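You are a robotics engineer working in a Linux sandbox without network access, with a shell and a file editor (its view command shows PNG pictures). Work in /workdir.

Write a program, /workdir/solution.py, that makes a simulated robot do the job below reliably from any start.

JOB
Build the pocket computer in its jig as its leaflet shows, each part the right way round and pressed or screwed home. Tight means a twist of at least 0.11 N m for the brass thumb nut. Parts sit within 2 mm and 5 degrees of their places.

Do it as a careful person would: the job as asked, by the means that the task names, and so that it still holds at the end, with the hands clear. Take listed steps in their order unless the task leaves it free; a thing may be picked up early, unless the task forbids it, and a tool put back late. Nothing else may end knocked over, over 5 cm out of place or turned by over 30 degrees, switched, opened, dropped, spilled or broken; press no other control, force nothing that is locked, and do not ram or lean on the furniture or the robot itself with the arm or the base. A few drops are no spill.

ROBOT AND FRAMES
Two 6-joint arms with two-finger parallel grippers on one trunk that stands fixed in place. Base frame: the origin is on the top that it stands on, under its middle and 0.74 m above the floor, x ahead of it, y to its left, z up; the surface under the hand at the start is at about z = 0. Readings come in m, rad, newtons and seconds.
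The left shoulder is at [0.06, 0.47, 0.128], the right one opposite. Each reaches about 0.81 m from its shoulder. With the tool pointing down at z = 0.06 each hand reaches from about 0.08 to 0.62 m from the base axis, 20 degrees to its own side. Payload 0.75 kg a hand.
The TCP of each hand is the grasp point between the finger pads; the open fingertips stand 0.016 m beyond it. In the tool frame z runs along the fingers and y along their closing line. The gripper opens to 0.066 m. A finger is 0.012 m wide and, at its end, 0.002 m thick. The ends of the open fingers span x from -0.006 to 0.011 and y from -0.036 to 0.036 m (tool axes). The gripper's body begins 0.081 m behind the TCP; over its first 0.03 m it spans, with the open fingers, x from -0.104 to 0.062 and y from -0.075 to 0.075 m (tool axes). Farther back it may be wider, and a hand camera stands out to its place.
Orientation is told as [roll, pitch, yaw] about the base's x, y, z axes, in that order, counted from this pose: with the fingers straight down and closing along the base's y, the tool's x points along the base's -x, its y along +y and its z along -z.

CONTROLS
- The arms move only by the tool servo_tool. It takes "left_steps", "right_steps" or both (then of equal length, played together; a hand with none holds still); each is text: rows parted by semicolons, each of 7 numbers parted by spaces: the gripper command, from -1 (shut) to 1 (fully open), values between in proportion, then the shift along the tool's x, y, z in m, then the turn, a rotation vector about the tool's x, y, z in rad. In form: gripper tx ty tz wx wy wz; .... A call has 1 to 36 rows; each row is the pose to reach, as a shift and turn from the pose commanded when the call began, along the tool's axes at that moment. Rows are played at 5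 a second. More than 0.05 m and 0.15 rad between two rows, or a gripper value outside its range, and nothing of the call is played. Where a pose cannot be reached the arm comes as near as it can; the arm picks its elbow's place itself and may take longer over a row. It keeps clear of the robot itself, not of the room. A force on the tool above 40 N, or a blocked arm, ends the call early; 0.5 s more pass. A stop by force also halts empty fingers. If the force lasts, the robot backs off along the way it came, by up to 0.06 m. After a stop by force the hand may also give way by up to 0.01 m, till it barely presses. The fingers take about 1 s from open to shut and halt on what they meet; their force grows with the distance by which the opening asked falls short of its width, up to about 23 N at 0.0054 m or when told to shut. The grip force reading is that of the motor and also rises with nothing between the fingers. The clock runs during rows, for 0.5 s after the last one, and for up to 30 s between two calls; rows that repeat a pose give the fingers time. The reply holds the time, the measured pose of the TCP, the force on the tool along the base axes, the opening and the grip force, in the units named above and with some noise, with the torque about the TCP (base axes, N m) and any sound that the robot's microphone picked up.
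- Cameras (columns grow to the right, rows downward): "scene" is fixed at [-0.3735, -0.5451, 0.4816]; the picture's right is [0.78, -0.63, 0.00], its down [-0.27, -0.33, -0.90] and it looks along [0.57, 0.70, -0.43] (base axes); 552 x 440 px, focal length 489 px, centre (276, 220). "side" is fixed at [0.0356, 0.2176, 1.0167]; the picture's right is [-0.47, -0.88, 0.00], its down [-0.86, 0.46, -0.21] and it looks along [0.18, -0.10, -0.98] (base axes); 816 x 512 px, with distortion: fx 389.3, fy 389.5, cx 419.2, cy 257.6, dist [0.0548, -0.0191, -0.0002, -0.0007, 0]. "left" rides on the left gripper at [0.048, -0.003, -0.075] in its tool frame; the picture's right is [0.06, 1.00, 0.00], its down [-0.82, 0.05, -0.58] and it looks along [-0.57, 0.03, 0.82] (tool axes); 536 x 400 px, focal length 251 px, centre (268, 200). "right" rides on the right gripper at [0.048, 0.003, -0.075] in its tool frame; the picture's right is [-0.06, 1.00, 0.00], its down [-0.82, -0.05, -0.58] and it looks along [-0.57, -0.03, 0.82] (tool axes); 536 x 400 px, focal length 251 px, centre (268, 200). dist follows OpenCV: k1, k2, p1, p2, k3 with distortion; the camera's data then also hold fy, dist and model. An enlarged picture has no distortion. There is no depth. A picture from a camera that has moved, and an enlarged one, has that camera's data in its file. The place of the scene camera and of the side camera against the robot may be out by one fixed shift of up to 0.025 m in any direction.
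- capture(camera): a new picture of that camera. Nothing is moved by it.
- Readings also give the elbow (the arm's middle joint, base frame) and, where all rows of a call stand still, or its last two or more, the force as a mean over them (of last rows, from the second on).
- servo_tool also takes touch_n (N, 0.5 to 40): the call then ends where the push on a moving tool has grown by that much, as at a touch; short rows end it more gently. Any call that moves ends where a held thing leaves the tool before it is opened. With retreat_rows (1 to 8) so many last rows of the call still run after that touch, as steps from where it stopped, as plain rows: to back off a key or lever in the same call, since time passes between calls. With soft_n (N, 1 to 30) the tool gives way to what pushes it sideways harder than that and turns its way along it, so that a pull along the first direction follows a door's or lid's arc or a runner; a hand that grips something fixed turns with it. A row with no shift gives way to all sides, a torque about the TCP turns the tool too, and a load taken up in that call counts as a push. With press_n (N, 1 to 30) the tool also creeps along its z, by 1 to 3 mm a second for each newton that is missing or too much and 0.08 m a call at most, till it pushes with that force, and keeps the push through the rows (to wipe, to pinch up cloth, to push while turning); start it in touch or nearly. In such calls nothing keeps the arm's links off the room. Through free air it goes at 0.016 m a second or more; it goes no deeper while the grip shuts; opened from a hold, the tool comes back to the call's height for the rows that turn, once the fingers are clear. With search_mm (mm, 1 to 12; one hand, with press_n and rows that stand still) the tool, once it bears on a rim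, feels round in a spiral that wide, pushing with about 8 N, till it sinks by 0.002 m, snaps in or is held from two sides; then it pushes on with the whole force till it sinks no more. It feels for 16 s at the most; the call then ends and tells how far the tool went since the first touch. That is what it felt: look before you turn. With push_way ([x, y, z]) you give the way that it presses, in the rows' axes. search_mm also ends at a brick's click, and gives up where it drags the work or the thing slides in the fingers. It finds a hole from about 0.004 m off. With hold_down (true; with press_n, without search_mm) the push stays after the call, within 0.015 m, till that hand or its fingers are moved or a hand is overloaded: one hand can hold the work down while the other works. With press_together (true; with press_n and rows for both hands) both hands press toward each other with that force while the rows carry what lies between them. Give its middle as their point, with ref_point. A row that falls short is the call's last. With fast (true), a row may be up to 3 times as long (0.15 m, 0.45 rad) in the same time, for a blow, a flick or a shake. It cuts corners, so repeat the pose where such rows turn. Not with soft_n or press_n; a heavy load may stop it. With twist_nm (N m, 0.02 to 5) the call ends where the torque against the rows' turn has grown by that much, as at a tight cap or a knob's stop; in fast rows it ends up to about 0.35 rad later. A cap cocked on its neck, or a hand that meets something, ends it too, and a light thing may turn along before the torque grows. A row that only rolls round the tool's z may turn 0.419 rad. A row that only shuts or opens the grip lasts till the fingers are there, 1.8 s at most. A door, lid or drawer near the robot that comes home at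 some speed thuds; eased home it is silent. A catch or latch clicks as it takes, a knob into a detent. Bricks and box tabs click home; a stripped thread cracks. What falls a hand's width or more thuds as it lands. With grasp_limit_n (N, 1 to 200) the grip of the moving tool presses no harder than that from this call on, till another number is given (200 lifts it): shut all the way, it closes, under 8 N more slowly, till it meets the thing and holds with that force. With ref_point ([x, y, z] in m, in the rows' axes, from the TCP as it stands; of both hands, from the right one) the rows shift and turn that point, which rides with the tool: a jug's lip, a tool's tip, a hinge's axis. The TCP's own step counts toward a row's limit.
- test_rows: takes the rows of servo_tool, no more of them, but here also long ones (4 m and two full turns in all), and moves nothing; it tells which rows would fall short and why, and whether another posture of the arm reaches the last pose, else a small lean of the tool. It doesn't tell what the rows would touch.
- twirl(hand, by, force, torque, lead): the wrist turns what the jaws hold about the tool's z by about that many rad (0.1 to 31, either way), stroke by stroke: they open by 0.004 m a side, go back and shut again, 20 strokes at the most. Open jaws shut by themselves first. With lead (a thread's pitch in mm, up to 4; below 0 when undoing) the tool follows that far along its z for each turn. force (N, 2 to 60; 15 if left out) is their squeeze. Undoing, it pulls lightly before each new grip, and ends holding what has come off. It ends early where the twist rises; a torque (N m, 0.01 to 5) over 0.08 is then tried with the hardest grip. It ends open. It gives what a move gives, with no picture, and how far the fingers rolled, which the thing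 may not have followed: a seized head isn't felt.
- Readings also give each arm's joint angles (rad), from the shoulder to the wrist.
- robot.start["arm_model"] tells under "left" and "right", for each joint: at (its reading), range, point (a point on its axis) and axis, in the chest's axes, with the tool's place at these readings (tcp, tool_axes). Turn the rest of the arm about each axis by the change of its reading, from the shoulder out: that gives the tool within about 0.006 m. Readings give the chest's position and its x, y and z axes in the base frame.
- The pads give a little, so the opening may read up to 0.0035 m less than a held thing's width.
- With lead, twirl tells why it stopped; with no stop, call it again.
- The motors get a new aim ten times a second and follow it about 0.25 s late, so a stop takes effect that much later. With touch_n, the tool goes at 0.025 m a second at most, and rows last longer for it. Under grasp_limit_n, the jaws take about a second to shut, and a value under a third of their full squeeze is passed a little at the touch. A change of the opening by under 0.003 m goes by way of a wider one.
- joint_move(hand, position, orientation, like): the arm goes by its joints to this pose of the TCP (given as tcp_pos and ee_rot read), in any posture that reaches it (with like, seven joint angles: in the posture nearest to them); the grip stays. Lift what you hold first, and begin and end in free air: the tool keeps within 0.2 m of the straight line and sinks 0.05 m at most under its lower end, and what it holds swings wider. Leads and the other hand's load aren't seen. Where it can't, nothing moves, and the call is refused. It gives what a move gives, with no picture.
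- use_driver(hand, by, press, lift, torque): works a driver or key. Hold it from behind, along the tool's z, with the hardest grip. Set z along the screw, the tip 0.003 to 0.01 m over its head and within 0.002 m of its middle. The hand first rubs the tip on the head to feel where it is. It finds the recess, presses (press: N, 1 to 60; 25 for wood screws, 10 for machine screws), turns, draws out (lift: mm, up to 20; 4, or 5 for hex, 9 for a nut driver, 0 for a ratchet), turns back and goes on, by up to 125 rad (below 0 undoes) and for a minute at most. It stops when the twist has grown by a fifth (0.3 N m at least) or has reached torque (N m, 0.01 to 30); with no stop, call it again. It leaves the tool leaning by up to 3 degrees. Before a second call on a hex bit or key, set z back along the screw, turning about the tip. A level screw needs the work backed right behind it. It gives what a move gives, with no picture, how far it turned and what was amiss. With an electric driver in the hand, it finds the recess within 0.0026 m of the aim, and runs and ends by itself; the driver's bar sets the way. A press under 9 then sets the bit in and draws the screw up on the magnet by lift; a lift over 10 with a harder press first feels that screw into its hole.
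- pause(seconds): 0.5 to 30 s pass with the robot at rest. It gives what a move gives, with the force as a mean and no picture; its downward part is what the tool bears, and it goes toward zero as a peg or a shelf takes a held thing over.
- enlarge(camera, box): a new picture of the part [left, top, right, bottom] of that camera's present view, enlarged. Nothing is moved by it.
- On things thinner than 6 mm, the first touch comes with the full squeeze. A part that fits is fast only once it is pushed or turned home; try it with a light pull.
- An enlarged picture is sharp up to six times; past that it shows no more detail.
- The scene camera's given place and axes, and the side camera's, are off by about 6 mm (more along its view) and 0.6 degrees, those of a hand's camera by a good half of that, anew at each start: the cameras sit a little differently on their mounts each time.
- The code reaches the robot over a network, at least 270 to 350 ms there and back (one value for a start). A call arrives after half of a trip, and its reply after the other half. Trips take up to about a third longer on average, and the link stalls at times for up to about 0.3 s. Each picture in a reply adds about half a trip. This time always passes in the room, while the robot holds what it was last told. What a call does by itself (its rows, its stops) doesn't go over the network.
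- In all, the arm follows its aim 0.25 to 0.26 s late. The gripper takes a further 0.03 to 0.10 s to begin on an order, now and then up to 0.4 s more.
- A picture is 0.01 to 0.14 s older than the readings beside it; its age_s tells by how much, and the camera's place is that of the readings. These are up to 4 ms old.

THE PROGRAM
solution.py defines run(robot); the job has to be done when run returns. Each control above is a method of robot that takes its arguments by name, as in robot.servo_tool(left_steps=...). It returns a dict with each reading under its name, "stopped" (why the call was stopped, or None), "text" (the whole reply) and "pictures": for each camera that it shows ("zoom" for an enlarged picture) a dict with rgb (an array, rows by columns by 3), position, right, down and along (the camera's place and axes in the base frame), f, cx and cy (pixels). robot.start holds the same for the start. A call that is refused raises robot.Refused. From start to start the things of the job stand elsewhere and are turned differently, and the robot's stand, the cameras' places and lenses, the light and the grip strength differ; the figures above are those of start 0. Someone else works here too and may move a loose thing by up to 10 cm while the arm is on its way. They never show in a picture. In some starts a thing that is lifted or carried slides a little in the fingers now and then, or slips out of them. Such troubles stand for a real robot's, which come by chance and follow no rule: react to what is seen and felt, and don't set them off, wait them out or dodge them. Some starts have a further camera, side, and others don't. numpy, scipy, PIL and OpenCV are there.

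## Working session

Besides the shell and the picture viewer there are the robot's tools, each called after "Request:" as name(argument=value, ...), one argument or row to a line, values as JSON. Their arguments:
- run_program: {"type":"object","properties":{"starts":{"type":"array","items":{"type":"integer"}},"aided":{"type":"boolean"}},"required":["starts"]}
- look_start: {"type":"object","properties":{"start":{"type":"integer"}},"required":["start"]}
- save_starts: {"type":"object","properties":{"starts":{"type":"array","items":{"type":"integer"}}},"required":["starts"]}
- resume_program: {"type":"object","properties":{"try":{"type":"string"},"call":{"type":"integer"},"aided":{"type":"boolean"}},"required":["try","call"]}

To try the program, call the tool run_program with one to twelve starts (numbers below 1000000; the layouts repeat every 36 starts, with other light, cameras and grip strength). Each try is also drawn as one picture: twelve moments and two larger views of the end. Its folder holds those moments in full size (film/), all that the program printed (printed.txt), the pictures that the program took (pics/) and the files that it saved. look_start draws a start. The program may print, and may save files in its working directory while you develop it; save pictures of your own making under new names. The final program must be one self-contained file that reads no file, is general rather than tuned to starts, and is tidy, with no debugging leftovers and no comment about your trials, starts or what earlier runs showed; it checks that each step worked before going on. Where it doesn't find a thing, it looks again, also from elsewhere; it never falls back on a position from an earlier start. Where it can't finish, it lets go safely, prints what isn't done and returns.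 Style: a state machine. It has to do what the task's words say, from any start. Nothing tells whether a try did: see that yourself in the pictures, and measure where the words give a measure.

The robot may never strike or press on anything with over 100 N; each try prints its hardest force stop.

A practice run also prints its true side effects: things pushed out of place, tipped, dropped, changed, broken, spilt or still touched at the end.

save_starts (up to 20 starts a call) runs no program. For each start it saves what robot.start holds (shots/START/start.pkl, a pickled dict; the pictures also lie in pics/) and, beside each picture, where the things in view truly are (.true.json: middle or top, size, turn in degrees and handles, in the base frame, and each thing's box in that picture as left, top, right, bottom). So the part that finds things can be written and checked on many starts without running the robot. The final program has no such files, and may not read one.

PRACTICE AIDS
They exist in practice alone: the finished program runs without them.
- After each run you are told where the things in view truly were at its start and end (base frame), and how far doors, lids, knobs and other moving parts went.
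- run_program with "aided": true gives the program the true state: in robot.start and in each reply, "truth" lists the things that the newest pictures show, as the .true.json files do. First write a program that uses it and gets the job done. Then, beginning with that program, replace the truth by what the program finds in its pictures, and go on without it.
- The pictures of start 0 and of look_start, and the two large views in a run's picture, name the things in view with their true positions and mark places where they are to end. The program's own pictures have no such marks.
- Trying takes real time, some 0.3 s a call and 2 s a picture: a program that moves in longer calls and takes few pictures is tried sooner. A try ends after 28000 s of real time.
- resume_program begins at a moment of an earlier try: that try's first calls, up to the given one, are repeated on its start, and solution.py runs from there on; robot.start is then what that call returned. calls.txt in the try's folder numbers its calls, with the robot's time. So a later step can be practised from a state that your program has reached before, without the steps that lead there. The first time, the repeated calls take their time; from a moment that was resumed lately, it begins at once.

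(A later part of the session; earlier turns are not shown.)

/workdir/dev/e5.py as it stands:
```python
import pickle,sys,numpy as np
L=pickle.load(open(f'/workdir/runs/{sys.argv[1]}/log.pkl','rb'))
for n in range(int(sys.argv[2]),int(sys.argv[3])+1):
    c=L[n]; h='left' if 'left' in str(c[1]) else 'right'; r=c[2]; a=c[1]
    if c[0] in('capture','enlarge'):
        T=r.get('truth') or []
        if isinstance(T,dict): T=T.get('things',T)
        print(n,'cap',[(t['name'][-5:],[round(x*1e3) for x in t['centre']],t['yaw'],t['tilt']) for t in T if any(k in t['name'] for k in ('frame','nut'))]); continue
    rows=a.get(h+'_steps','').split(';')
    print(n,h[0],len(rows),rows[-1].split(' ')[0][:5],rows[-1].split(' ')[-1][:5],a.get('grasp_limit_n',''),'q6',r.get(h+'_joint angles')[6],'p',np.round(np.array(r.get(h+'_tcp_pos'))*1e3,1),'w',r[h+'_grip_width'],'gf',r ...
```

```bash
cd /workdir; ls runs/024_start33; python dev/e5.py 024_start33 70 215 2>&1 | awk '/cap/ {print} / -1.00 / {print}' | cut -c1-150 | head -70; ls runs/026_start47/ck | head -30; grep -n "straddle" runs/026_start47/out.txt | tr -s ' ' | sed -n '40,75p'
```

```text
calls.txt
ck
film.png
log.pkl
out.txt
ov
printed.txt
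solution.py
70 l 2 -1.00 0.000 5 q6 2.7 p [247.4  61.7  50.4] w 0.0144 gf 6.2 F [0.5, -0.2, 0.8] M -0.11 
71 l 18 -1.00 5.396  q6 -2.691 p [247.2  61.7  49.9] w 0.0144 gf 5.6 F [-3.1, 2.6, -0.6] M 0.09 
72 cap [('frame', [245, 1, 21], -90.0, 0), ('b nut', [245, 62, 38], 3.0, 0), ('b nut', [333, -50, 6], 99.0, 0)]
73 l 3 -1.00 -0.00  q6 -2.693 p [247.2  61.7  49.9] w 0.0144 gf 6.1 F [-0.9, -0.8, -0.5] M 0.12 
76 cap [('frame', [245, 1, 21], -90.0, 0), ('b nut', [245, 62, 38], 3.0, 0), ('b nut', [333, -50, 6], 99.0, 0)]
79 l 2 -1.00 0.000 5 q6 2.69 p [247.2  61.4  49.5] w 0.0144 gf 5.4 F [0.1, -0.3, 0.1] M 0.02 
80 l 18 -1.00 5.388  q6 -2.686 p [247.4  61.2  49.5] w 0.0144 gf 5.9 F [-0.6, 2.3, -0.3] M 0.11 
81 cap [('frame', [245, 1, 21], -90.0, 0), ('b nut', [245, 62, 37], -41.0, 0), ('b nut', [333, -50, 6], 99.0, 0)]
82 l 3 -1.00 -0.00  q6 -2.688 p [247.4  61.3  49.5] w 0.0144 gf 4.8 F [-2.1, -0.1, -0.8] M 0.09 
85 cap [('frame', [245, 1, 21], -90.0, 0), ('b nut', [245, 62, 37], -41.0, 0), ('b nut', [333, -50, 6], 99.0, 0)]
88 l 2 -1.00 0.000 5 q6 2.702 p [247.6  62.2  50.2] w 0.0144 gf 4.1 F [1.3, -2.4, -0.4] M 0.02 
89 l 3 -1.00 0.000  q6 2.702 p [247.6  62.2  50.2] w 0.0144 gf 4.6 F [-1.1, 0.2, -0.9] M 0.0 
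92 l 2 -1.00 0.000 200 q6 2.702 p [247.6  63.7  50.4] w 0.0137 gf 23.2 F [0.0, -0.3, 0.0] M -0.01 
93 l 28 -1.00 1.040  q6 2.365 p [248.5  63.8  50.4] w 0.013 gf 22.7 F [0.4, -0.5, 0.8] M -0.13 stopped in row 10 (left hand): the torqu
95 cap [('frame', [245, 1, 21], -90.0, 0), ('b nut', [245, 62, 37], -45.0, 0), ('b nut', [333, -50, 6], 99.0, 0)]
100 l 2 -1.00 0.000 200 q6 2.365 p [248.2  62.9  48.7] w 0.013 gf 22.8 F [1.3, -4.7, 0.1] M 0.01 
101 l 28 -1.00 1.040  q6 2.208 p [248.6  63.3  48.7] w 0.013 gf 23.1 F [0.1, -1.6, 0.9] M -0.15 stopped in row 6 (left hand): the torque
103 cap [('frame', [245, 1, 21], -90.0, 0), ('b nut', [245, 62, 37], -52.0, 0), ('b nut', [333, -50, 6], 99.0, 0)]
107 l 2 -1.00 0.000 200 q6 2.217 p [248.5  62.6  50.9] w 0.013 gf 22.9 F [1.3, -3.0, 0.5] M 0.03 
108 l 28 -1.00 1.040  q6 2.091 p [248.8  62.7  50.9] w 0.013 gf 22.4 F [-0.3, -0.4, 0.0] M -0.14 stopped in row 4 (left hand): the torque
110 cap [('frame', [245, 1, 21], -90.0, 0), ('b nut', [245, 62, 37], -57.0, 0), ('b nut', [333, -50, 6], 99.0, 0)]
115 l 2 -1.00 0.000 200 q6 2.096 p [249.1  63.3  49.3] w 0.013 gf 23.1 F [0.0, 0.5, -0.6] M 0.02 
116 l 28 -1.00 1.040  q6 2.03 p [249.2  63.2  49.3] w 0.013 gf 22.8 F [1.0, -0.2, 1.3] M -0.09 stopped in row 3 (left hand): the torque
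118 cap [('frame', [245, 1, 21], -90.0, 0), ('b nut', [245, 62, 37], -60.0, 0), ('b nut', [333, -50, 6], 99.0, 0)]
122 l 2 -1.00 0.000 200 q6 2.039 p [248.9  63.2  50.2] w 0.013 gf 23.5 F [0.3, 1.5, -0.1] M 0.0 
123 l 28 -1.00 1.040  q6 1.97 p [249.   63.2  50.2] w 0.0132 gf 22.7 F [-0.2, 1.2, 1.1] M -0.09 stopped in row 3 (left hand): the torque
125 cap [('frame', [245, 1, 20], -90.0, 0), ('b nut', [245, 62, 37], -63.0, 0), ('b nut', [333, -50, 6], 99.0, 0)]
129 l 2 -1.00 0.000 200 q6 1.976 p [249.5  63.3  50.5] w 0.013 gf 22.8 F [0.2, 0.0, -0.6] M 0.04 
130 l 28 -1.00 1.040  q6 1.082 p [250.1  61.6  50.9] w 0.0132 gf 22.8 F [0.9, -0.2, 0.0] M -0.05 stopped in row 24 (left hand): the torqu
132 cap [('frame', [244, 1, 20], -90.0, 0), ('b nut', [245, 62, 37], -68.0, 0), ('b nut', [333, -50, 6], 99.0, 0)]
136 l 2 -1.00 0.000 200 q6 1.087 p [249.9  61.3  49.7] w 0.0132 gf 23.1 F [0.7, -2.8, 0.0] M 0.06 
137 l 6 -1.00 0.560  q6 0.534 p [248.4  61.   50. ] w 0.0134 gf 23.1 F [-1.5, 2.9, 0.1] M 0.12 
139 cap [('frame', [244, 1, 20], -90.0, 0), ('b nut', [245, 62, 37], -68.0, 0), ('b nut', [333, -50, 6], 99.0, 0)]
141 l 2 -1.00 0.000 200 q6 0.531 p [249.9  59.3  50.3] w 0.0134 gf 23.0 F [1.7, -2.7, 0.4] M 0.06 
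142 l 6 -1.00 0.560  q6 -0.016 p [248.4  58.3  50.2] w 0.0139 gf 22.6 F [1.5, -6.5, 0.2] M 0.19 
144 cap [('frame', [244, 1, 20], -90.0, 0), ('b nut', [245, 62, 37], -69.0, 0), ('b nut', [333, -50, 6], 99.0, 0)]
146 l 2 -1.00 0.000 200 q6 -0.017 p [248.   59.7  50.1] w 0.0139 gf 23.1 F [0.5, -2.7, -0.5] M 0.06 
147 l 7 -1.00 0.600  q6 -0.611 p [246.8  59.   50.1] w 0.0134 gf 22.3 F [-0.5, -3.6, -0.1] M 0.19 
149 cap [('frame', [245, 1, 20], -90.0, 0), ('b nut', [245, 62, 37], -70.0, 0), ('b nut', [333, -50, 6], 99.0, 0)]
153 l 2 -1.00 0.000 200 q6 -0.616 p [246.9  59.5  51.7] w 0.0134 gf 23.7 F [0.4, -1.5, 0.1] M 0.03 
154 l 7 -1.00 0.600  q6 -1.206 p [245.5  59.7  51.1] w 0.013 gf 22.8 F [0.4, -5.1, 1.4] M 0.25 
156 cap [('frame', [245, 1, 20], -90.0, 0), ('b nut', [245, 62, 37], -70.0, 0), ('b nut', [333, -50, 6], 99.0, 0)]
162 cap [('frame', [245, 1, 20], -90.0, 0), ('b nut', [245, 62, 37], -70.0, 0), ('b nut', [333, -50, 6], 99.0, 0)]
165 l 2 -1.00 0.000 200 q6 2.683 p [247.5  63.2  49.4] w 0.013 gf 23.4 F [-0.6, -0.2, 0.4] M -0.02 
166 l 7 -1.00 0.600  q6 2.094 p [249.3  63.6  49.4] w 0.0134 gf 23.2 F [0.0, -1.6, -0.9] M 0.16 
168 cap [('frame', [245, 1, 20], -90.0, 0), ('b nut', [245, 62, 37], -70.0, 0), ('b nut', [333, -50, 6], 99.0, 0)]
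171 l 2 -1.00 0.000 200 q6 2.086 p [248.7  62.5  49.6] w 0.0134 gf 23.0 F [2.9, -4.7, 1.5] M 0.0 
172 l 7 -1.00 0.600  q6 1.492 p [250.   62.8  50. ] w 0.0139 gf 23.1 F [-0.6, 0.0, 0.4] M 0.2 
174 cap [('frame', [244, 1, 20], -90.0, 0), ('b nut', [245, 62, 37], -71.0, 0), ('b nut', [333, -50, 6], 99.0, 0)]
177 l 2 -1.00 0.000 200 q6 1.491 p [250.7  63.   50.3] w 0.0139 gf 23.0 F [-2.1, 6.3, 0.1] M 0.0 
178 l 7 -1.00 0.600  q6 0.99 p [251.1  61.2  50.4] w 0.0132 gf 23.0 F [1.2, -0.1, -0.3] M -0.12 stopped in row 5 (left hand): the torque
180 cap [('frame', [244, 1, 20], -90.0, 0), ('b nut', [245, 62, 37], -71.0, 0), ('b nut', [333, -50, 6], 99.0, 0)]
184 l 2 -1.00 0.000 200 q6 0.995 p [251.5  61.1  50.2] w 0.0132 gf 22.8 F [2.5, -4.9, 1.6] M 0.07 
185 l 7 -1.00 0.600  q6 0.403 p [249.   60.   50.5] w 0.0132 gf 22.8 F [-2.7, 5.2, -0.1] M 0.06 
187 cap [('frame', [244, 1, 20], -90.0, 0), ('b nut', [245, 62, 37], -71.0, 0), ('b nut', [333, -50, 6], 99.0, 0)]
189 l 2 -1.00 0.000 200 q6 0.403 p [250.3  57.9  49.3] w 0.0132 gf 22.8 F [2.7, -5.7, 0.1] M -0.01 
190 l 7 -1.00 0.600  q6 -0.18 p [247.7  57.6  49.3] w 0.0137 gf 23.0 F [-0.4, -2.3, -0.5] M 0.15 
192 cap [('frame', [244, 1, 20], -90.0, 0), ('b nut', [245, 62, 37], -72.0, 0), ('b nut', [333, -50, 6], 99.0, 0)]
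196 l 2 -1.00 0.000 200 q6 -0.18 p [248.   58.6  50. ] w 0.0137 gf 23.1 F [-0.9, 2.1, -0.3] M -0.01 
197 l 7 -1.00 0.600  q6 -0.764 p [245.7  57.6  49.6] w 0.0137 gf 22.9 F [1.1, -4.5, 2.6] M 0.29 
199 cap [('frame', [245, 1, 20], -90.0, 0), ('b nut', [245, 62, 37], -73.0, 0), ('b nut', [333, -50, 6], 99.0, 0)]
202 l 2 -1.00 0.000 200 q6 -0.78 p [248.1  62.1  50.1] w 0.0137 gf 23.3 F [-0.5, 0.6, 0.1] M 0.01 
203 l 7 -1.00 0.600  q6 -1.37 p [248.3  61.7  50.2] w 0.013 gf 23.0 F [-0.8, -0.2, 0.5] M 0.19 
205 cap [('frame', [245, 1, 20], -90.0, 0), ('b nut', [245, 62, 37], -73.0, 0), ('b nut', [333, -50, 6], 99.0, 0)]
209 cap [('frame', [245, 1, 20], -90.0, 0), ('b nut', [245, 62, 37], -73.0, 0), ('b nut', [333, -50, 6], 99.0, 0)]
212 l 2 -1.00 0.000 200 q6 2.695 p [247.3  61.5  48.8] w 0.013 gf 23.0 F [-1.4, 3.3, -0.2] M 0.0 
213 l 7 -1.00 0.600  q6 2.1 p [244.6  58.5  48.8] w 0.0125 gf 22.9 F [0.8, -6.3, -0.2] M 0.15 
215 cap [('frame', [245, 1, 20], -90.0, 0), ('b nut', [245, 62, 37], -73.0, 0), ('b nut', [333, -50, 6], 99.0, 0)]
113.pkl
128.pkl
163.pkl
174.pkl
197.pkl
223.pkl
234.pkl
260.pkl
270.pkl
314.pkl
51.pkl
66.pkl
87.pkl
97.pkl
467:#467 straddle [5.12 3.48 7.34] 
468:#469 straddle [ 2.21 -0.59 11.08] 
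469:#470 straddle [ 2.12 0.5 -1.13] 
470:#471 straddle [ 0.77 -1.22 -0.91] 
472:#473 straddle [-0.14 -2.42 -0.34] 
473:#474 straddle [-0.22 -2.57 1.2 ] 
474:#475 straddle [ 0.68 -0.83 0.87] 
475:#476 straddle [ 0.44 -0.07 0.53] 
477:#484 straddle [14.66 7.37 7.15] 
478:#486 straddle [-0.45 -1.06 11.13] 
479:#487 straddle [ 1.2 1.34 -0.3 ] 
481:#489 straddle [ 0.64 -0.55 0.25] 
482:#490 straddle [ 0.06 -2.18 0.05] 
483:#491 straddle [ 1.09 -2.18 1.93] 
484:#492 straddle [-0.66 0.33 -0.44] 
487:#501 straddle [2.32 7.26 6.21] 
488:#503 straddle [ 0.13 0.25 10.35] 
489:#504 straddle [ 1.1 -0.51 0.18] 
491:#506 straddle [ 0.16 -2.27 0.34] 
492:#507 straddle [-0.09 -1.22 -0.49] 
493:#508 straddle [ 0.97 -1.2 2.05] 
494:#509 straddle [-0.13 0.2 2.17] 
495:#510 straddle [ 0.2 -0.4 -0.64] 
497:#515 straddle [7.64 3.8 0.61] 
498:#517 straddle [-0.69 1.79 11.61] 
499:#518 straddle [-1.1 1.34 -2.16] 
501:#520 straddle [-0.64 -0.93 -1.85] 
502:#521 straddle [ 0.13 -3.18 1.62] 
503:#522 straddle [ 0.28 -0.36 -0.47] 
505:#527 straddle [7.79 3.53 0.41] 
506:#529 straddle [ 0.08 -1.69 11.65] 
507:#530 straddle [-0.33 -0.34 0.38] 
509:#532 straddle [-1.78 -0.42 0.67] 
510:#533 straddle [ 0.23 -1.81 0.51] 
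511:#534 straddle [0.55 0.88 0.14] 
513:#539 straddle [6.95 5.13 0.43] 
```

```bash
cd /workdir; ls; ls dev; wc -l dev/*.py | tail -40; cat solution.py; cat build.py; cat dev/sol_log.py
```

```text
__pycache__
build.py
built.py
dev
dev_014
dev_018
dev_021
ds
mont.py
ovm.py
pics
runs
shots
show.sh
solution.py
start0
tab.py
__pycache__
arm.py
b1.py
b2.py
b3.py
b4.py
ba.py
base.py
bench.py
d0.py
d1.py
d2.py
d3.py
d4.py
d5.py
d6.py
d7.py
d8.py
d9.py
ds.py
e1.py
e2.py
e3.py
e4.py
e5.py
e6.py
e7.py
e8.py
ed.py
finder.py
g1.py
geom.py
handling.py
harness.py
job.py
kin.py
l1.py
l2.py
l3.py
l4.py
l5.py
lg.py
m1.py
m2.py
models.py
n1.py
n2.py
n3.py
n4.py
n5.py
old
parts.py
planner.py
plot.py
pm.py
rec.py
s1.py
s2.py
s3.py
s4.py
s5.py
s6.py
seeing.py
sol_exp2.py
sol_log.py
sol_screwexp.py
solids.py
t1.py
t2.py
t3.py
t4.py
tools.py
tr.py
vision.py
z1.py
z10.py
z2.py
z3.py
z4.py
z5.py
z6.py
z7.py
z8.py
z9.py
   126 dev/models.py
     7 dev/n1.py
    38 dev/n2.py
     4 dev/n3.py
    17 dev/n4.py
    24 dev/n5.py
    98 dev/parts.py
   137 dev/planner.py
    19 dev/plot.py
    36 dev/pm.py
    39 dev/rec.py
    18 dev/s1.py
    18 dev/s2.py
     6 dev/s3.py
    14 dev/s4.py
    14 dev/s5.py
     7 dev/s6.py
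   172 dev/seeing.py
    32 dev/sol_exp2.py
    14 dev/sol_log.py
    40 dev/sol_screwexp.py
   118 dev/solids.py
    13 dev/t1.py
    19 dev/t2.py
    22 dev/t3.py
    10 dev/t4.py
    63 dev/tools.py
     7 dev/tr.py
   173 dev/vision.py
    23 dev/z1.py
    17 dev/z10.py
    14 dev/z2.py
    15 dev/z3.py
    25 dev/z4.py
    48 dev/z5.py
    11 dev/z6.py
    44 dev/z7.py
    10 dev/z8.py
    18 dev/z9.py
  3569 total
import sys; sys.path.insert(0,'/workdir/dev')
from harness import *
class X(Job):
    def watch_work(self):
        r=super().watch_work(); truth(self.part.name); return r
    def follow_through(self):
        r=super().follow_through(); self.arm.look(); return r
    def nut(self,tag):
        self.arm.look(); T=H.robot.log[-1][2].get('truth') or []
        if isinstance(T,dict): T=T.get('things',T)
        p=self.seat_of(self.part)[:2,3]
        note('PROBE',tag,[t['yaw'] for t in T if 'nut' in t['name'] and norm(np.array(t['centre'][:2])-p)<.02],[(t['centre'],t['tilt']) for t in T if 'frame' in t['name']],self.arm)
    def probe(self,kind):
        a=self.arm; self.regrip(HARDEST_GRIP,DEEP_IN_PADS); q=a.posture[5]; p=DEEP_IN_PADS; why=''
        try:
            if kind=='slow': a.swivel(1.0,p,twist_nm=0.11)
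            else: a.send([(p*(1-math.cos(by)),-p*math.sin(by),0,0,0,by) for by in (.44,.88,.88)],fast=True)
        except Setback as e: why=str(e)[30:60]
        self.nut(f'{kind} turned {abs(q-a.posture[5])/DEG:.0f} {why}')
        if why: a.set_opening(self.move.hold.opening)
    def tighten(self):
        r=super().tighten(); self.nut('standard')
        if r:
            for kind in ('slow','slow','fast','fast')[::1 if self.part is self.parts[7] else -1]: self.probe(kind)
        return r
    def inspect(self):
        try: super().inspect()
        finally: truth(self.part.name)
    def on_recover(self):
        if self.part: truth(self.part.name)
        return super().on_recover()
def run(robot): play(robot,X)
"""Builds the single-file program from dev/ (dev tool)."""
import re,sys,ast
CHAIN="geom solids vision models arm finder bench parts seeing planner handling job".split()
HEAD='''"""Builds the pocket computer in its jig, as its leaflet shows.

The hand cameras are calibrated on the jig, and the parts are found by fitting their shapes to pictures. Each part is
then taken, watched in the fingers, lowered into its seat, pressed or screwed home and inspected. The class Job at the
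end is the state machine; a step that fails leads to RECOVER, from where the part is looked for and tried again.
"""

import contextlib
import math
from enum import Enum, auto

import cv2
import numpy as np
from scipy.spatial.transform import Rotation
'''
out=[HEAD]
for m in CHAIN:
    lines=[]
    for l in open(f'/workdir/dev/{m}.py').read().split('\n'):
        s=l.strip()
        if re.match(r'(import|from) \w',l) or s.startswith('note(') or s.endswith('# dev'): continue
        lines.append(l)
    body='\n'.join(lines).strip('\n')
    out.append(('\n' if m=='geom' else '\n\n')+body+'\n')
text=''.join(out)
ast.parse(text)
assert 'note(' not in text and '# dev' not in text
dest=sys.argv[1] if len(sys.argv)>1 else '/workdir/built.py'
open(dest,'w').write(text)
print(dest,len(text.split('\n')),'lines; longest',max(map(len,text.split('\n'))), 'over 120:',sum(len(l)>120 for l in text.split('\n')))
import sys; sys.path.insert(0,'/workdir/dev')
from harness import *
class X(Job):
    def watch_work(self):
        r=super().watch_work(); truth(self.part.name); return r
    def follow_through(self):
        self.arm.look(); truth(self.part.name); r=super().follow_through(); note('through',self.arm,(inv(self.arm.tool())@self.seat_of(self.part))[:2,3]/MM); self.arm.look(); truth(self.part.name); return r
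    def inspect(self):
        try: super().inspect()
        finally: truth(self.part.name)
    def on_recover(self):
        if self.part: truth(self.part.name)
        return super().on_recover()
def run(robot): play(robot,X)
```

```bash
cd /workdir; cat dev/handling.py
```

```text
from planner import *

# ---------------------------------------------------------------------------- taking and placing

AIMS = np.array([(0, 0), (0, 0), (0, 1), (0, -1), (1, 0), (-1, 0), (0, 0), (1, 1.5), (-1, -1.5), (-1, 1.5), (1, -1.5)]) * MM
PRESS_FORCES = (7, 10, 14, 18, 23, 28)
STROKE = 2.7            # the wrist runs a nut down from minus this angle to plus this angle
LIGHT_STROKES, HARD_STROKES = 8, 5
DEEP_IN_PADS = 0.003    # where along the tool's x a nut is gripped hard, so that it cannot roll out
LIGHT_GRIP, HARDEST_GRIP = 5, 200       # N
SEATED_TWIST = 0.08     # N m; it tells that a nut is down, before the fingers begin to slip


class Handler(Planner):
    """Handles one part at a time, as its planned move says."""

    def __init__(self, robot):
        super().__init__(robot)
        self.part, self.move, self.arm = None, None, self.arms[0]
        self.in_hand, self.as_gripped = None, None      # the held part's pose in the tool's frame, now and at first
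        self.jig_surveyed, self.jig_rehearsed = None, None
        self.level, self.askew = None, False            # the height at which the part lies; whether it tipped in the grip
        self.doubts = []

    # -- short moves

    def go(self, tool, pace=1.0):
        """Moves the tool along a short, straight way."""
        arm = self.arm
        arm.commanded()
        way = pose_step(inv(arm.tool()) @ tool)
        if norm(way[:3]) < 0.008 and norm(way[3:]) < 5 * DEG:
            waypoints = [arm.trim(tool)]
        else:
            count = 1 + int(norm(way[:3]) / 0.025)
            waypoints = [arm.reach(arm.tool() @ step_pose(way * (k + 1) / count)) for k in range(count)]
        if any(posture is None for posture in waypoints):
            raise Blocked(f"a place is out of the {arm.hand} arm's reach")
        arm.glide(waypoints, pace)

    def rise(self, height):
        """Lifts the fingertips to a height."""
        missing = height - self.arm.tip()[2]
        if missing > 0.003:
            self.go(raised(self.arm.tool(), missing))

    def withdraw(self):
        """Takes the loosened fingers up and out of the work, and opens them."""
        self.rise(self.arm.tip()[2] + 0.012)
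        self.arm.ask_opening(OPEN)
        self.rise(max(CARRY_HEIGHT + 0.01, self.arm.tip()[2] + 0.005))

    def bear_down(self, tool, force):
        """Pushes down, keeping to the plumb line through a pose. Gives how far the fingertips sank."""
        arm = self.arm
        before = arm.tip()[2]
        arm.push(arm.trim(raised(tool, before - apply(tool, FINGERTIP)[2])), force)
        note("push", force, offset(tool, arm.tool()), arm)
        return before - arm.tip()[2]

    def lower(self, tool):
        """Lets the hand down towards a pose in short steps, until something stops it or a catch snaps."""
        stalls = 0
        for _ in range(16):
            stalls = stalls + 1 if self.bear_down(tool, 4 + 3 * stalls) < 0.7 * MM else 0
            if stalls == 2 or self.arm.clicked or self.arm.tip()[2] < apply(tool, FINGERTIP)[2] - 0.006:
                break

    # -- taking

    def follow(self, shift_mm, turn_deg):
        """Looks at the loose part, which must be near where it was last seen."""
        part, view = self.part, self.arm.look()
        doubt = part.doubt + camera_doubt(inv(view.place) @ part.place, shift_mm, turn_deg)
        if self.level is not None:
            scale = np.array([1, 1, min(1.0, 0.4 * MM / math.sqrt(doubt[2, 2])), 1, 1, 1])
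            part.place, doubt = raised(part.place, self.level - part.place[2, 3]), doubt * np.outer(scale, scale)
        found = self.examine(view, part, part.place, doubt)
        note("follow", part.name, found, offset(part.place, view.place @ found.place), view, part)
        if found.score < 0.52 or found.facing < -0.3:
            raise Setback(f"the {part.name} is not where it was")
        self.adopt(view, part, found)

    def approach(self):
        """Brings the open fingers round the part, looking at it again on the way."""
        arm, part, hold = self.arm, self.part, self.move.hold
        part.place, part.doubt, arm.clicked = self.move.source, part.play, False
        self.level, self.askew = self.resting_level(part), False
        grounded = hold.grounded and self.level == 0
        arm.ask_opening(OPEN)
        self.travel(arm, arm.reach(raised(part.place @ hold.tool, CARRY_HEIGHT + 0.005 - part.place[2, 3] / 2)))
        self.follow(1, 0.2)
        arm.ask_opening(hold.opening)
        self.go(raised(part.place @ hold.tool, part.shape.high[2] + 0.006))
        self.follow(0.5, 0.2)
        for attempt in range(4):
            self.go(raised(part.place @ hold.tool, 0.003 * grounded), 1.0 if attempt else 0.5)
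            if grounded:
                self.feel_bench()
            self.follow((0.3, 0.3, 0.1), 0.1)
            miss = offset(part.place @ hold.tool, arm.tool())
            note("take miss", miss)
            if (abs(miss) < (1.3 + 20 * part.pattern.radius, 2, 1.2, 2, 2, 2.5)).all():
                break

    def feel_bench(self):
        """Sets the fingertips on the bench, which tells the part's height better than a picture does."""
        arm, part = self.arm, self.part
        tool = part.place @ self.move.hold.tool
        self.lower(tool)
        arm.relax()
        error = arm.tip()[2] - apply(tool, FINGERTIP)[2]
        note("felt", error / MM, arm.tip()[2] / MM)
        if abs(error) > 0.0045:
            raise Setback(f"the fingers did not come down beside the {part.name}")
        self.level, part.doubt = part.place[2, 3] + error, spread((1.5, 1.5, 0.1), (0.3, 0.3, 1))

    def grip(self):
        arm, part = self.arm, self.part
        before = inv(arm.tool()) @ part.place
        arm.squeeze(HARDEST_GRIP)
        note("closed", arm.opening / MM)
        if not self.holding():
            raise Setback(f"the fingers did not close on the {part.name}")
        view, tilt = self.look_at_load(before), self.wobble()
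        found = self.examine(view, part, arm.tool() @ before, spread((1.2, 1.2, 0.4), (tilt, tilt, 2)))
        note("gripped", part.name, found, offset(arm.tool() @ before, view.place @ found.place), view, part)
        self.in_hand = self.as_gripped = arm.mount() @ found.place if found.score > 0.5 else before
        part.place = None

    def holding(self):
        return -0.004 < self.arm.opening - self.move.hold.width < 0.0015

    def wobble(self):
        """By how many degrees the part may tilt in the fingers; on a small one that cannot be seen."""
        return 0.5 if self.part.small else 2.0

    def look_at_load(self, in_hand):
        """A picture of the held part. A small one gets a close-up, in which its size tells its distance."""
        view = self.arm.look()
        if self.part.small:
            self.arm.enlarge(view, apply(in_hand, self.part.shape.corners))
        return view

    def held_place(self):
        return self.arm.tool() @ self.in_hand

    def watch_load(self):
        """Looks how the part sits in the fingers, where it may have slid. Gives the picture."""
        arm, part = self.arm, self.part
        if not self.holding():
            raise Setback(f"the {part.name} slipped out of the fingers")
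        view, tilt = self.look_at_load(self.in_hand), self.wobble()
        prior, pivot = arm.tool() @ self.as_gripped, pose(None, -FINGERTIP) @ self.as_gripped
        found, moved = (self.examine(view, part, prior, camera_doubt(pivot, *doubt))
                        for doubt in (((1.0, 0.3, 1.0), (tilt, tilt, 0.5)), (2.5, 2.5 * tilt)))
        note("held", part.name, moved, found, offset(prior, view.place @ found.place), view, part)
        if moved.support > found.support + 0.15 and moved.score > 0.5:
            note("MOVED", offset(prior, view.place @ moved.place))
            self.in_hand = self.as_gripped = arm.mount() @ moved.place
        elif found.score > 0.45:
            self.in_hand = arm.mount() @ found.place
        self.askew |= max(found.score, moved.score) < 0.45 or (self.move.hold.tool @ self.in_hand)[2, 2] < math.cos(7 * DEG)
        return view

    def draw_out(self):
        """Slides the held part out from under the foot plate of an arm, if it lies so near."""
        outline = apply(self.held_place(), self.part.shape.corners)[:, :2].astype(np.float32)
        for arm in self.arms:
            foot = arm.chain.points[0, :2]
            missing = 0.125 + cv2.pointPolygonTest(cv2.convexHull(outline), foot.tolist(), True)
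            if missing > 0.003:
                away = outline.mean(0) - foot
                self.go(flat_pose(*away * missing / norm(away), 0.001) @ self.arm.tool(), 0.3)

    def carry(self, place):
        """Lifts the part and takes it over a place."""
        arm = self.arm
        if self.held_place()[2, 3] < 0.01:
            self.draw_out()
        self.rise(arm.tip()[2] + CARRY_HEIGHT - self.held_place()[2, 3])
        self.watch_load()
        height = CARRY_HEIGHT + 0.4 * self.part.pattern.radius * self.askew
        self.rise(arm.tip()[2] + height - self.held_place()[2, 3])
        goal = arm.reach(raised(place, height - place[2, 3]) @ inv(self.in_hand))
        self.travel(arm, goal, apply(self.in_hand, self.part.shape.corners))

    def let_go(self):
        self.arm.relax()
        self.part.place, self.in_hand = self.held_place(), None
        self.arm.set_opening(self.move.hold.opening - 0.003)
        self.withdraw()

    def set_down(self, spot):
        self.carry(spot)
        self.watch_load()
        self.go(raised(spot, 0.006) @ inv(self.in_hand), 0.5)
        self.lower(spot @ inv(self.in_hand))
        self.let_go()

    # -- building in

    def rehearse(self):
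        """Looks at the seat with an empty hand, from the posture in which the part will hide much of it."""
        arm, part = self.arm, self.part
        seat = self.seat_of(part)
        arm.ask_opening(OPEN)
        self.travel(arm, arm.reach(raised(seat @ self.move.hold.tool, CARRY_HEIGHT + 0.005 - seat[2, 3] / 2)))
        view = arm.look()
        loose = [(part.shape, part.place)]
        self.jig_rehearsed = self.sight_assembly(view, self.jig_surveyed, 1.2, 0.4, loose)
        if self.jig_rehearsed is None:
            raise Setback("the work does not look as it should")
        self.jig.place = self.jig_rehearsed
        self.sight_base(view, self.jig.place, part.base)

    def watch_work(self):
        """Looks at the held part and the work together. Gives the part's pose as seen from its seat."""
        view = self.watch_load()
        if self.askew and not (self.part.fastening == THREAD and self.entered(self.held_place())):
            raise Setback(f"the {self.part.name} has tipped in the fingers")
        seen = self.sight_assembly(view, self.jig_rehearsed, 0.4, 0.15, [(self.part.shape, self.held_place())])
        self.jig.place = self.jig_rehearsed if seen is None else seen
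        note("misfit", offset(self.seat_of(self.part), self.held_place()))
        return inv(self.seat_of(self.part)) @ self.held_place()

    def over_seat(self, aim, height=0.0):
        return self.seat_of(self.part) @ flat_pose(*aim, height) @ inv(self.in_hand)

    def entered(self, place):
        """Whether the part, at a place, has found its way into its seat."""
        part = self.part
        misfit = inv(self.seat_of(part)) @ place
        twist = abs((yaw_of(misfit) + part.period / 2) % part.period - part.period / 2)
        level = part.fastening == THREAD or (misfit[0, 0] if part.spin == 3 else misfit[2, 2]) > math.cos(5 * DEG)
        return norm(misfit[:2, 3]) < 0.003 and misfit[2, 3] < part.entry and (twist < 3 * DEG or part.spin == 5) and level

    def bring(self):
        """Carries the part to just over its seat."""
        part = self.part
        self.carry(self.seat_of(part) @ flat_pose(0, part.aside))
        self.watch_work()
        self.go(self.over_seat((0, part.aside), part.rim + 0.004))
        self.watch_work()

    def align(self, aim):
        """Brings the part over a point near its seat, as well as the soft joints let it."""
        part = self.part
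        for attempt in range(7):
            misfit = inv(self.seat_of(part)) @ self.held_place()
            over = misfit[2, 3] - part.rim
            self.go(self.over_seat(aim, part.rim + (over if 0.002 < over < 0.0045 else 0.003)))
            astray = apply(self.watch_work(), part.shape.corners) - part.shape.corners
            if norm(astray[:, :2] - aim, axis=1).max() < (0.7 + 0.08 * attempt) * MM + 0.003 * part.pattern.radius:
                break

    def press(self, tool, most):
        """Bears down harder and harder, until a catch snaps."""
        for force in PRESS_FORCES:
            for _ in range(3):
                if self.arm.clicked or force > most:
                    return
                if self.bear_down(tool, force) < 0.7 * MM:
                    break

    def seat(self, aim):
        """Lowers the part and presses it if it has a catch. False if it is not down in its seat."""
        arm, part = self.arm, self.part
        self.lower(self.over_seat(aim))
        if arm.clicked:
            return True
        misfit = self.watch_work()
        if part.fastening != SNAP:
            return self.entered(self.held_place())
        if misfit[2, 3] >= part.entry:
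            return False
        self.press(self.over_seat(aim), part.force)
        return arm.clicked or (self.watch_work()[2, 3] < part.snug and self.entered(self.held_place()))

    def insert(self):
        """Puts the held part into its seat; where it lands on the rim, it is lifted and aimed anew."""
        if not self.entered(self.held_place()):
            self.bring()
        elif self.seat(AIMS[0]):
            return
        drift = np.zeros(2)     # of the hand on its way down
        for aim in AIMS:
            self.align(aim - drift)
            if self.seat(aim - drift):
                return
            landed = (inv(self.seat_of(self.part)) @ self.held_place())[:2, 3]
            drift = np.clip(drift + 0.6 * (landed - aim), -0.002, 0.002)
            note("PECK failed", aim / MM, drift / MM)
            self.rise(self.arm.tip()[2] + 0.004)
        raise Setback(f"the {self.part.name} does not go into its seat")

    def hover(self, over):
        """Brings the hand to a pose in the jig's frame, looking at the work on the way."""
        self.travel(self.arm, self.arm.reach(raised(self.jig.place @ over, 0.037)))
        for _ in range(6):
            self.resight(1.0, 0.3)
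            miss = offset(self.jig.place @ over, self.arm.tool())
            note("hover miss", miss)
            if norm(miss[:2]) < 1.2 and abs(miss[2]) < 4:
                break
            self.go(self.jig.place @ over)

    def press_home(self, part):
        """Presses on a part in its seat with the fingertips. False if no catch was heard to shut."""
        _, self.arm, hold = min(((self.reach_cost(arm, hold, self.seat_of(part)) + 0.5 * (arm is not self.arm), arm, hold)
                                 for arm in self.arms for hold in part.presses), key=lambda option: option[0])
        arm = self.arm
        arm.ask_opening(hold.width)
        self.hover(raised(part.home() @ hold.tool, 0.008))
        tool, arm.clicked = self.seat_of(part) @ hold.tool, False
        self.lower(tool)
        self.press(tool, part.force + 4)
        arm.relax()
        self.withdraw()
        return arm.clicked

    def resight(self, shift_mm, turn_deg):
        """Looks at the work, with the part that was let go in its seat. Gives the picture."""
        view = self.arm.look()
        load = [(self.part.shape, self.seat_of(self.part))]
        seen = self.sight_assembly(view, self.jig.place, shift_mm, turn_deg, load)
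        self.jig.place = self.jig.place if seen is None else seen
        return view

    def inspect(self):
        """Looks at the part that was let go, and counts it as built in if it sits in its seat."""
        part, view = self.part, self.resight(1.0, 0.3)
        seat = self.seat_of(part)
        found = self.examine(view, part, seat, spread((1.5, 1.5, 1), (self.wobble(), self.wobble(), 2)))
        miss = offset(seat, view.place @ found.place)
        note("INSPECT", part.name, found, miss, self.open_catches(), view, part)
        down = miss[2] < (1.2 if part.fastening == THREAD else 2.2)
        if found.score > 0.5 and found.facing > -0.3 and down and norm(miss[:2]) < 1.8 and norm(miss[3:]) < 4:
            part.built_in = part.home() @ flat_pose(*miss[:2] * MM, 0, miss[5] * DEG)
        elif part.fastening == SNAP and self.open_catches() <= 0:
            part.built_in = part.home()
        else:
            raise Setback(f"the {part.name} does not sit in its seat")
        part.place = None
        self.rebuild()

    def open_catches(self):
        """How many catches should have been heard to shut during this step, and were not."""
        return (self.part.fastening == SNAP) - sum(arm.catches for arm in self.arms)

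    # -- thumb nuts

    def straddle_nut(self, tolerance, pivot=0.0):
        """Sets the fingers upright round the nut, with their tips clear of the frame."""
        arm, seat = self.arm, self.seat_of(self.part)
        arm.commanded()
        for attempt in range(10):
            tool = upright(*seat[:2, 3], seat[2, 3] + 0.0042 + FINGERTIP[2], yaw_of(arm.tool()) - math.pi)
            tool = tool @ flat_pose(-pivot, 0)
            miss = apply(arm.tool(), FINGERTIP * UP) - apply(tool, FINGERTIP * UP)
            note("straddle", miss / MM)
            if max(norm(miss[:2]), abs(miss[2]) / 1.5) < tolerance + 0.12 * MM * attempt:
                return
            if norm(miss[:2]) > 0.0035 + DEEP_IN_PADS / 2:
                self.rise(seat[2, 3] + 0.015)
                tool = raised(tool, 0.011)
            self.go(tool)
        raise Setback("the fingers cannot be set round the nut")

    def loosen_fingers(self):
        if self.arm.command is not None:
            self.arm.relax()
        self.arm.set_opening(self.move.hold.opening)

    def regrip(self, force, pivot):
        """Lets go of the nut, turns the wrist back and grips it again."""
        self.loosen_fingers()
        self.straddle_nut(1.6 * MM)
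        self.arm.roll(-STROKE)
        self.resight(0.7, 0.2)
        self.straddle_nut(0.8 * MM, pivot)
        self.arm.squeeze(force)
        if not self.holding():
            raise Setback("the fingers did not close on the nut")

    def run_down(self):
        """Turns the nut with a light grip, which slips harmlessly once the nut is down."""
        for _ in range(LIGHT_STROKES):
            self.regrip(LIGHT_GRIP, 0.0)
            try:
                self.arm.roll(STROKE)
            except Setback as stop:
                note("stroke stopped", False, self.arm.clockwise * self.arm.posture[5], self.arm, stop)
                self.arm.set_opening(self.move.hold.opening)
            note("stroke", False, self.arm)

    def wrench(self):
        """Turns the nut a little with the hardest grip. True if its twist was felt and then overcome.

        The stroke is short, because hard fingers that slip for long roll off the nut and drag the work."""
        arm = self.arm
        self.regrip(HARDEST_GRIP, DEEP_IN_PADS)
        try:
            arm.swivel(1.0, DEEP_IN_PADS, twist_nm=SEATED_TWIST)
        except Setback as stop:
            note("stroke stopped", True, arm.clockwise * arm.posture[5], arm, stop)
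            felt = "torque" in str(stop) and self.holding() and self.follow_through()
            arm.set_opening(self.move.hold.opening)
            return felt
        note("stroke", True, arm)
        return False

    def follow_through(self):
        """Turns on to the full twist that the fingers can give. False if they lose the nut."""
        try:
            self.arm.swivel(0.55, DEEP_IN_PADS)
        except Setback:
            return False
        return self.holding()

    def tighten(self):
        """Gives the nut the full twist twice. False if it is not felt to resist."""
        felt = 0
        for _ in range(HARD_STROKES):
            felt += self.wrench()
            if felt == 2:
                break
        return felt == 2

    def screw(self):
        part = self.part
        part.place = self.seat_of(part)
        self.arm.ask_opening(self.move.hold.opening)
        self.hover(raised(part.home() @ self.move.hold.tool, 0.02))
        for _ in range(2):
            self.run_down()
            if self.tighten():
                break
        else:
            self.doubts.append(f"a {part.name} slips in the fingers before it is felt to be tight")
        self.loosen_fingers()
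        self.withdraw()
```

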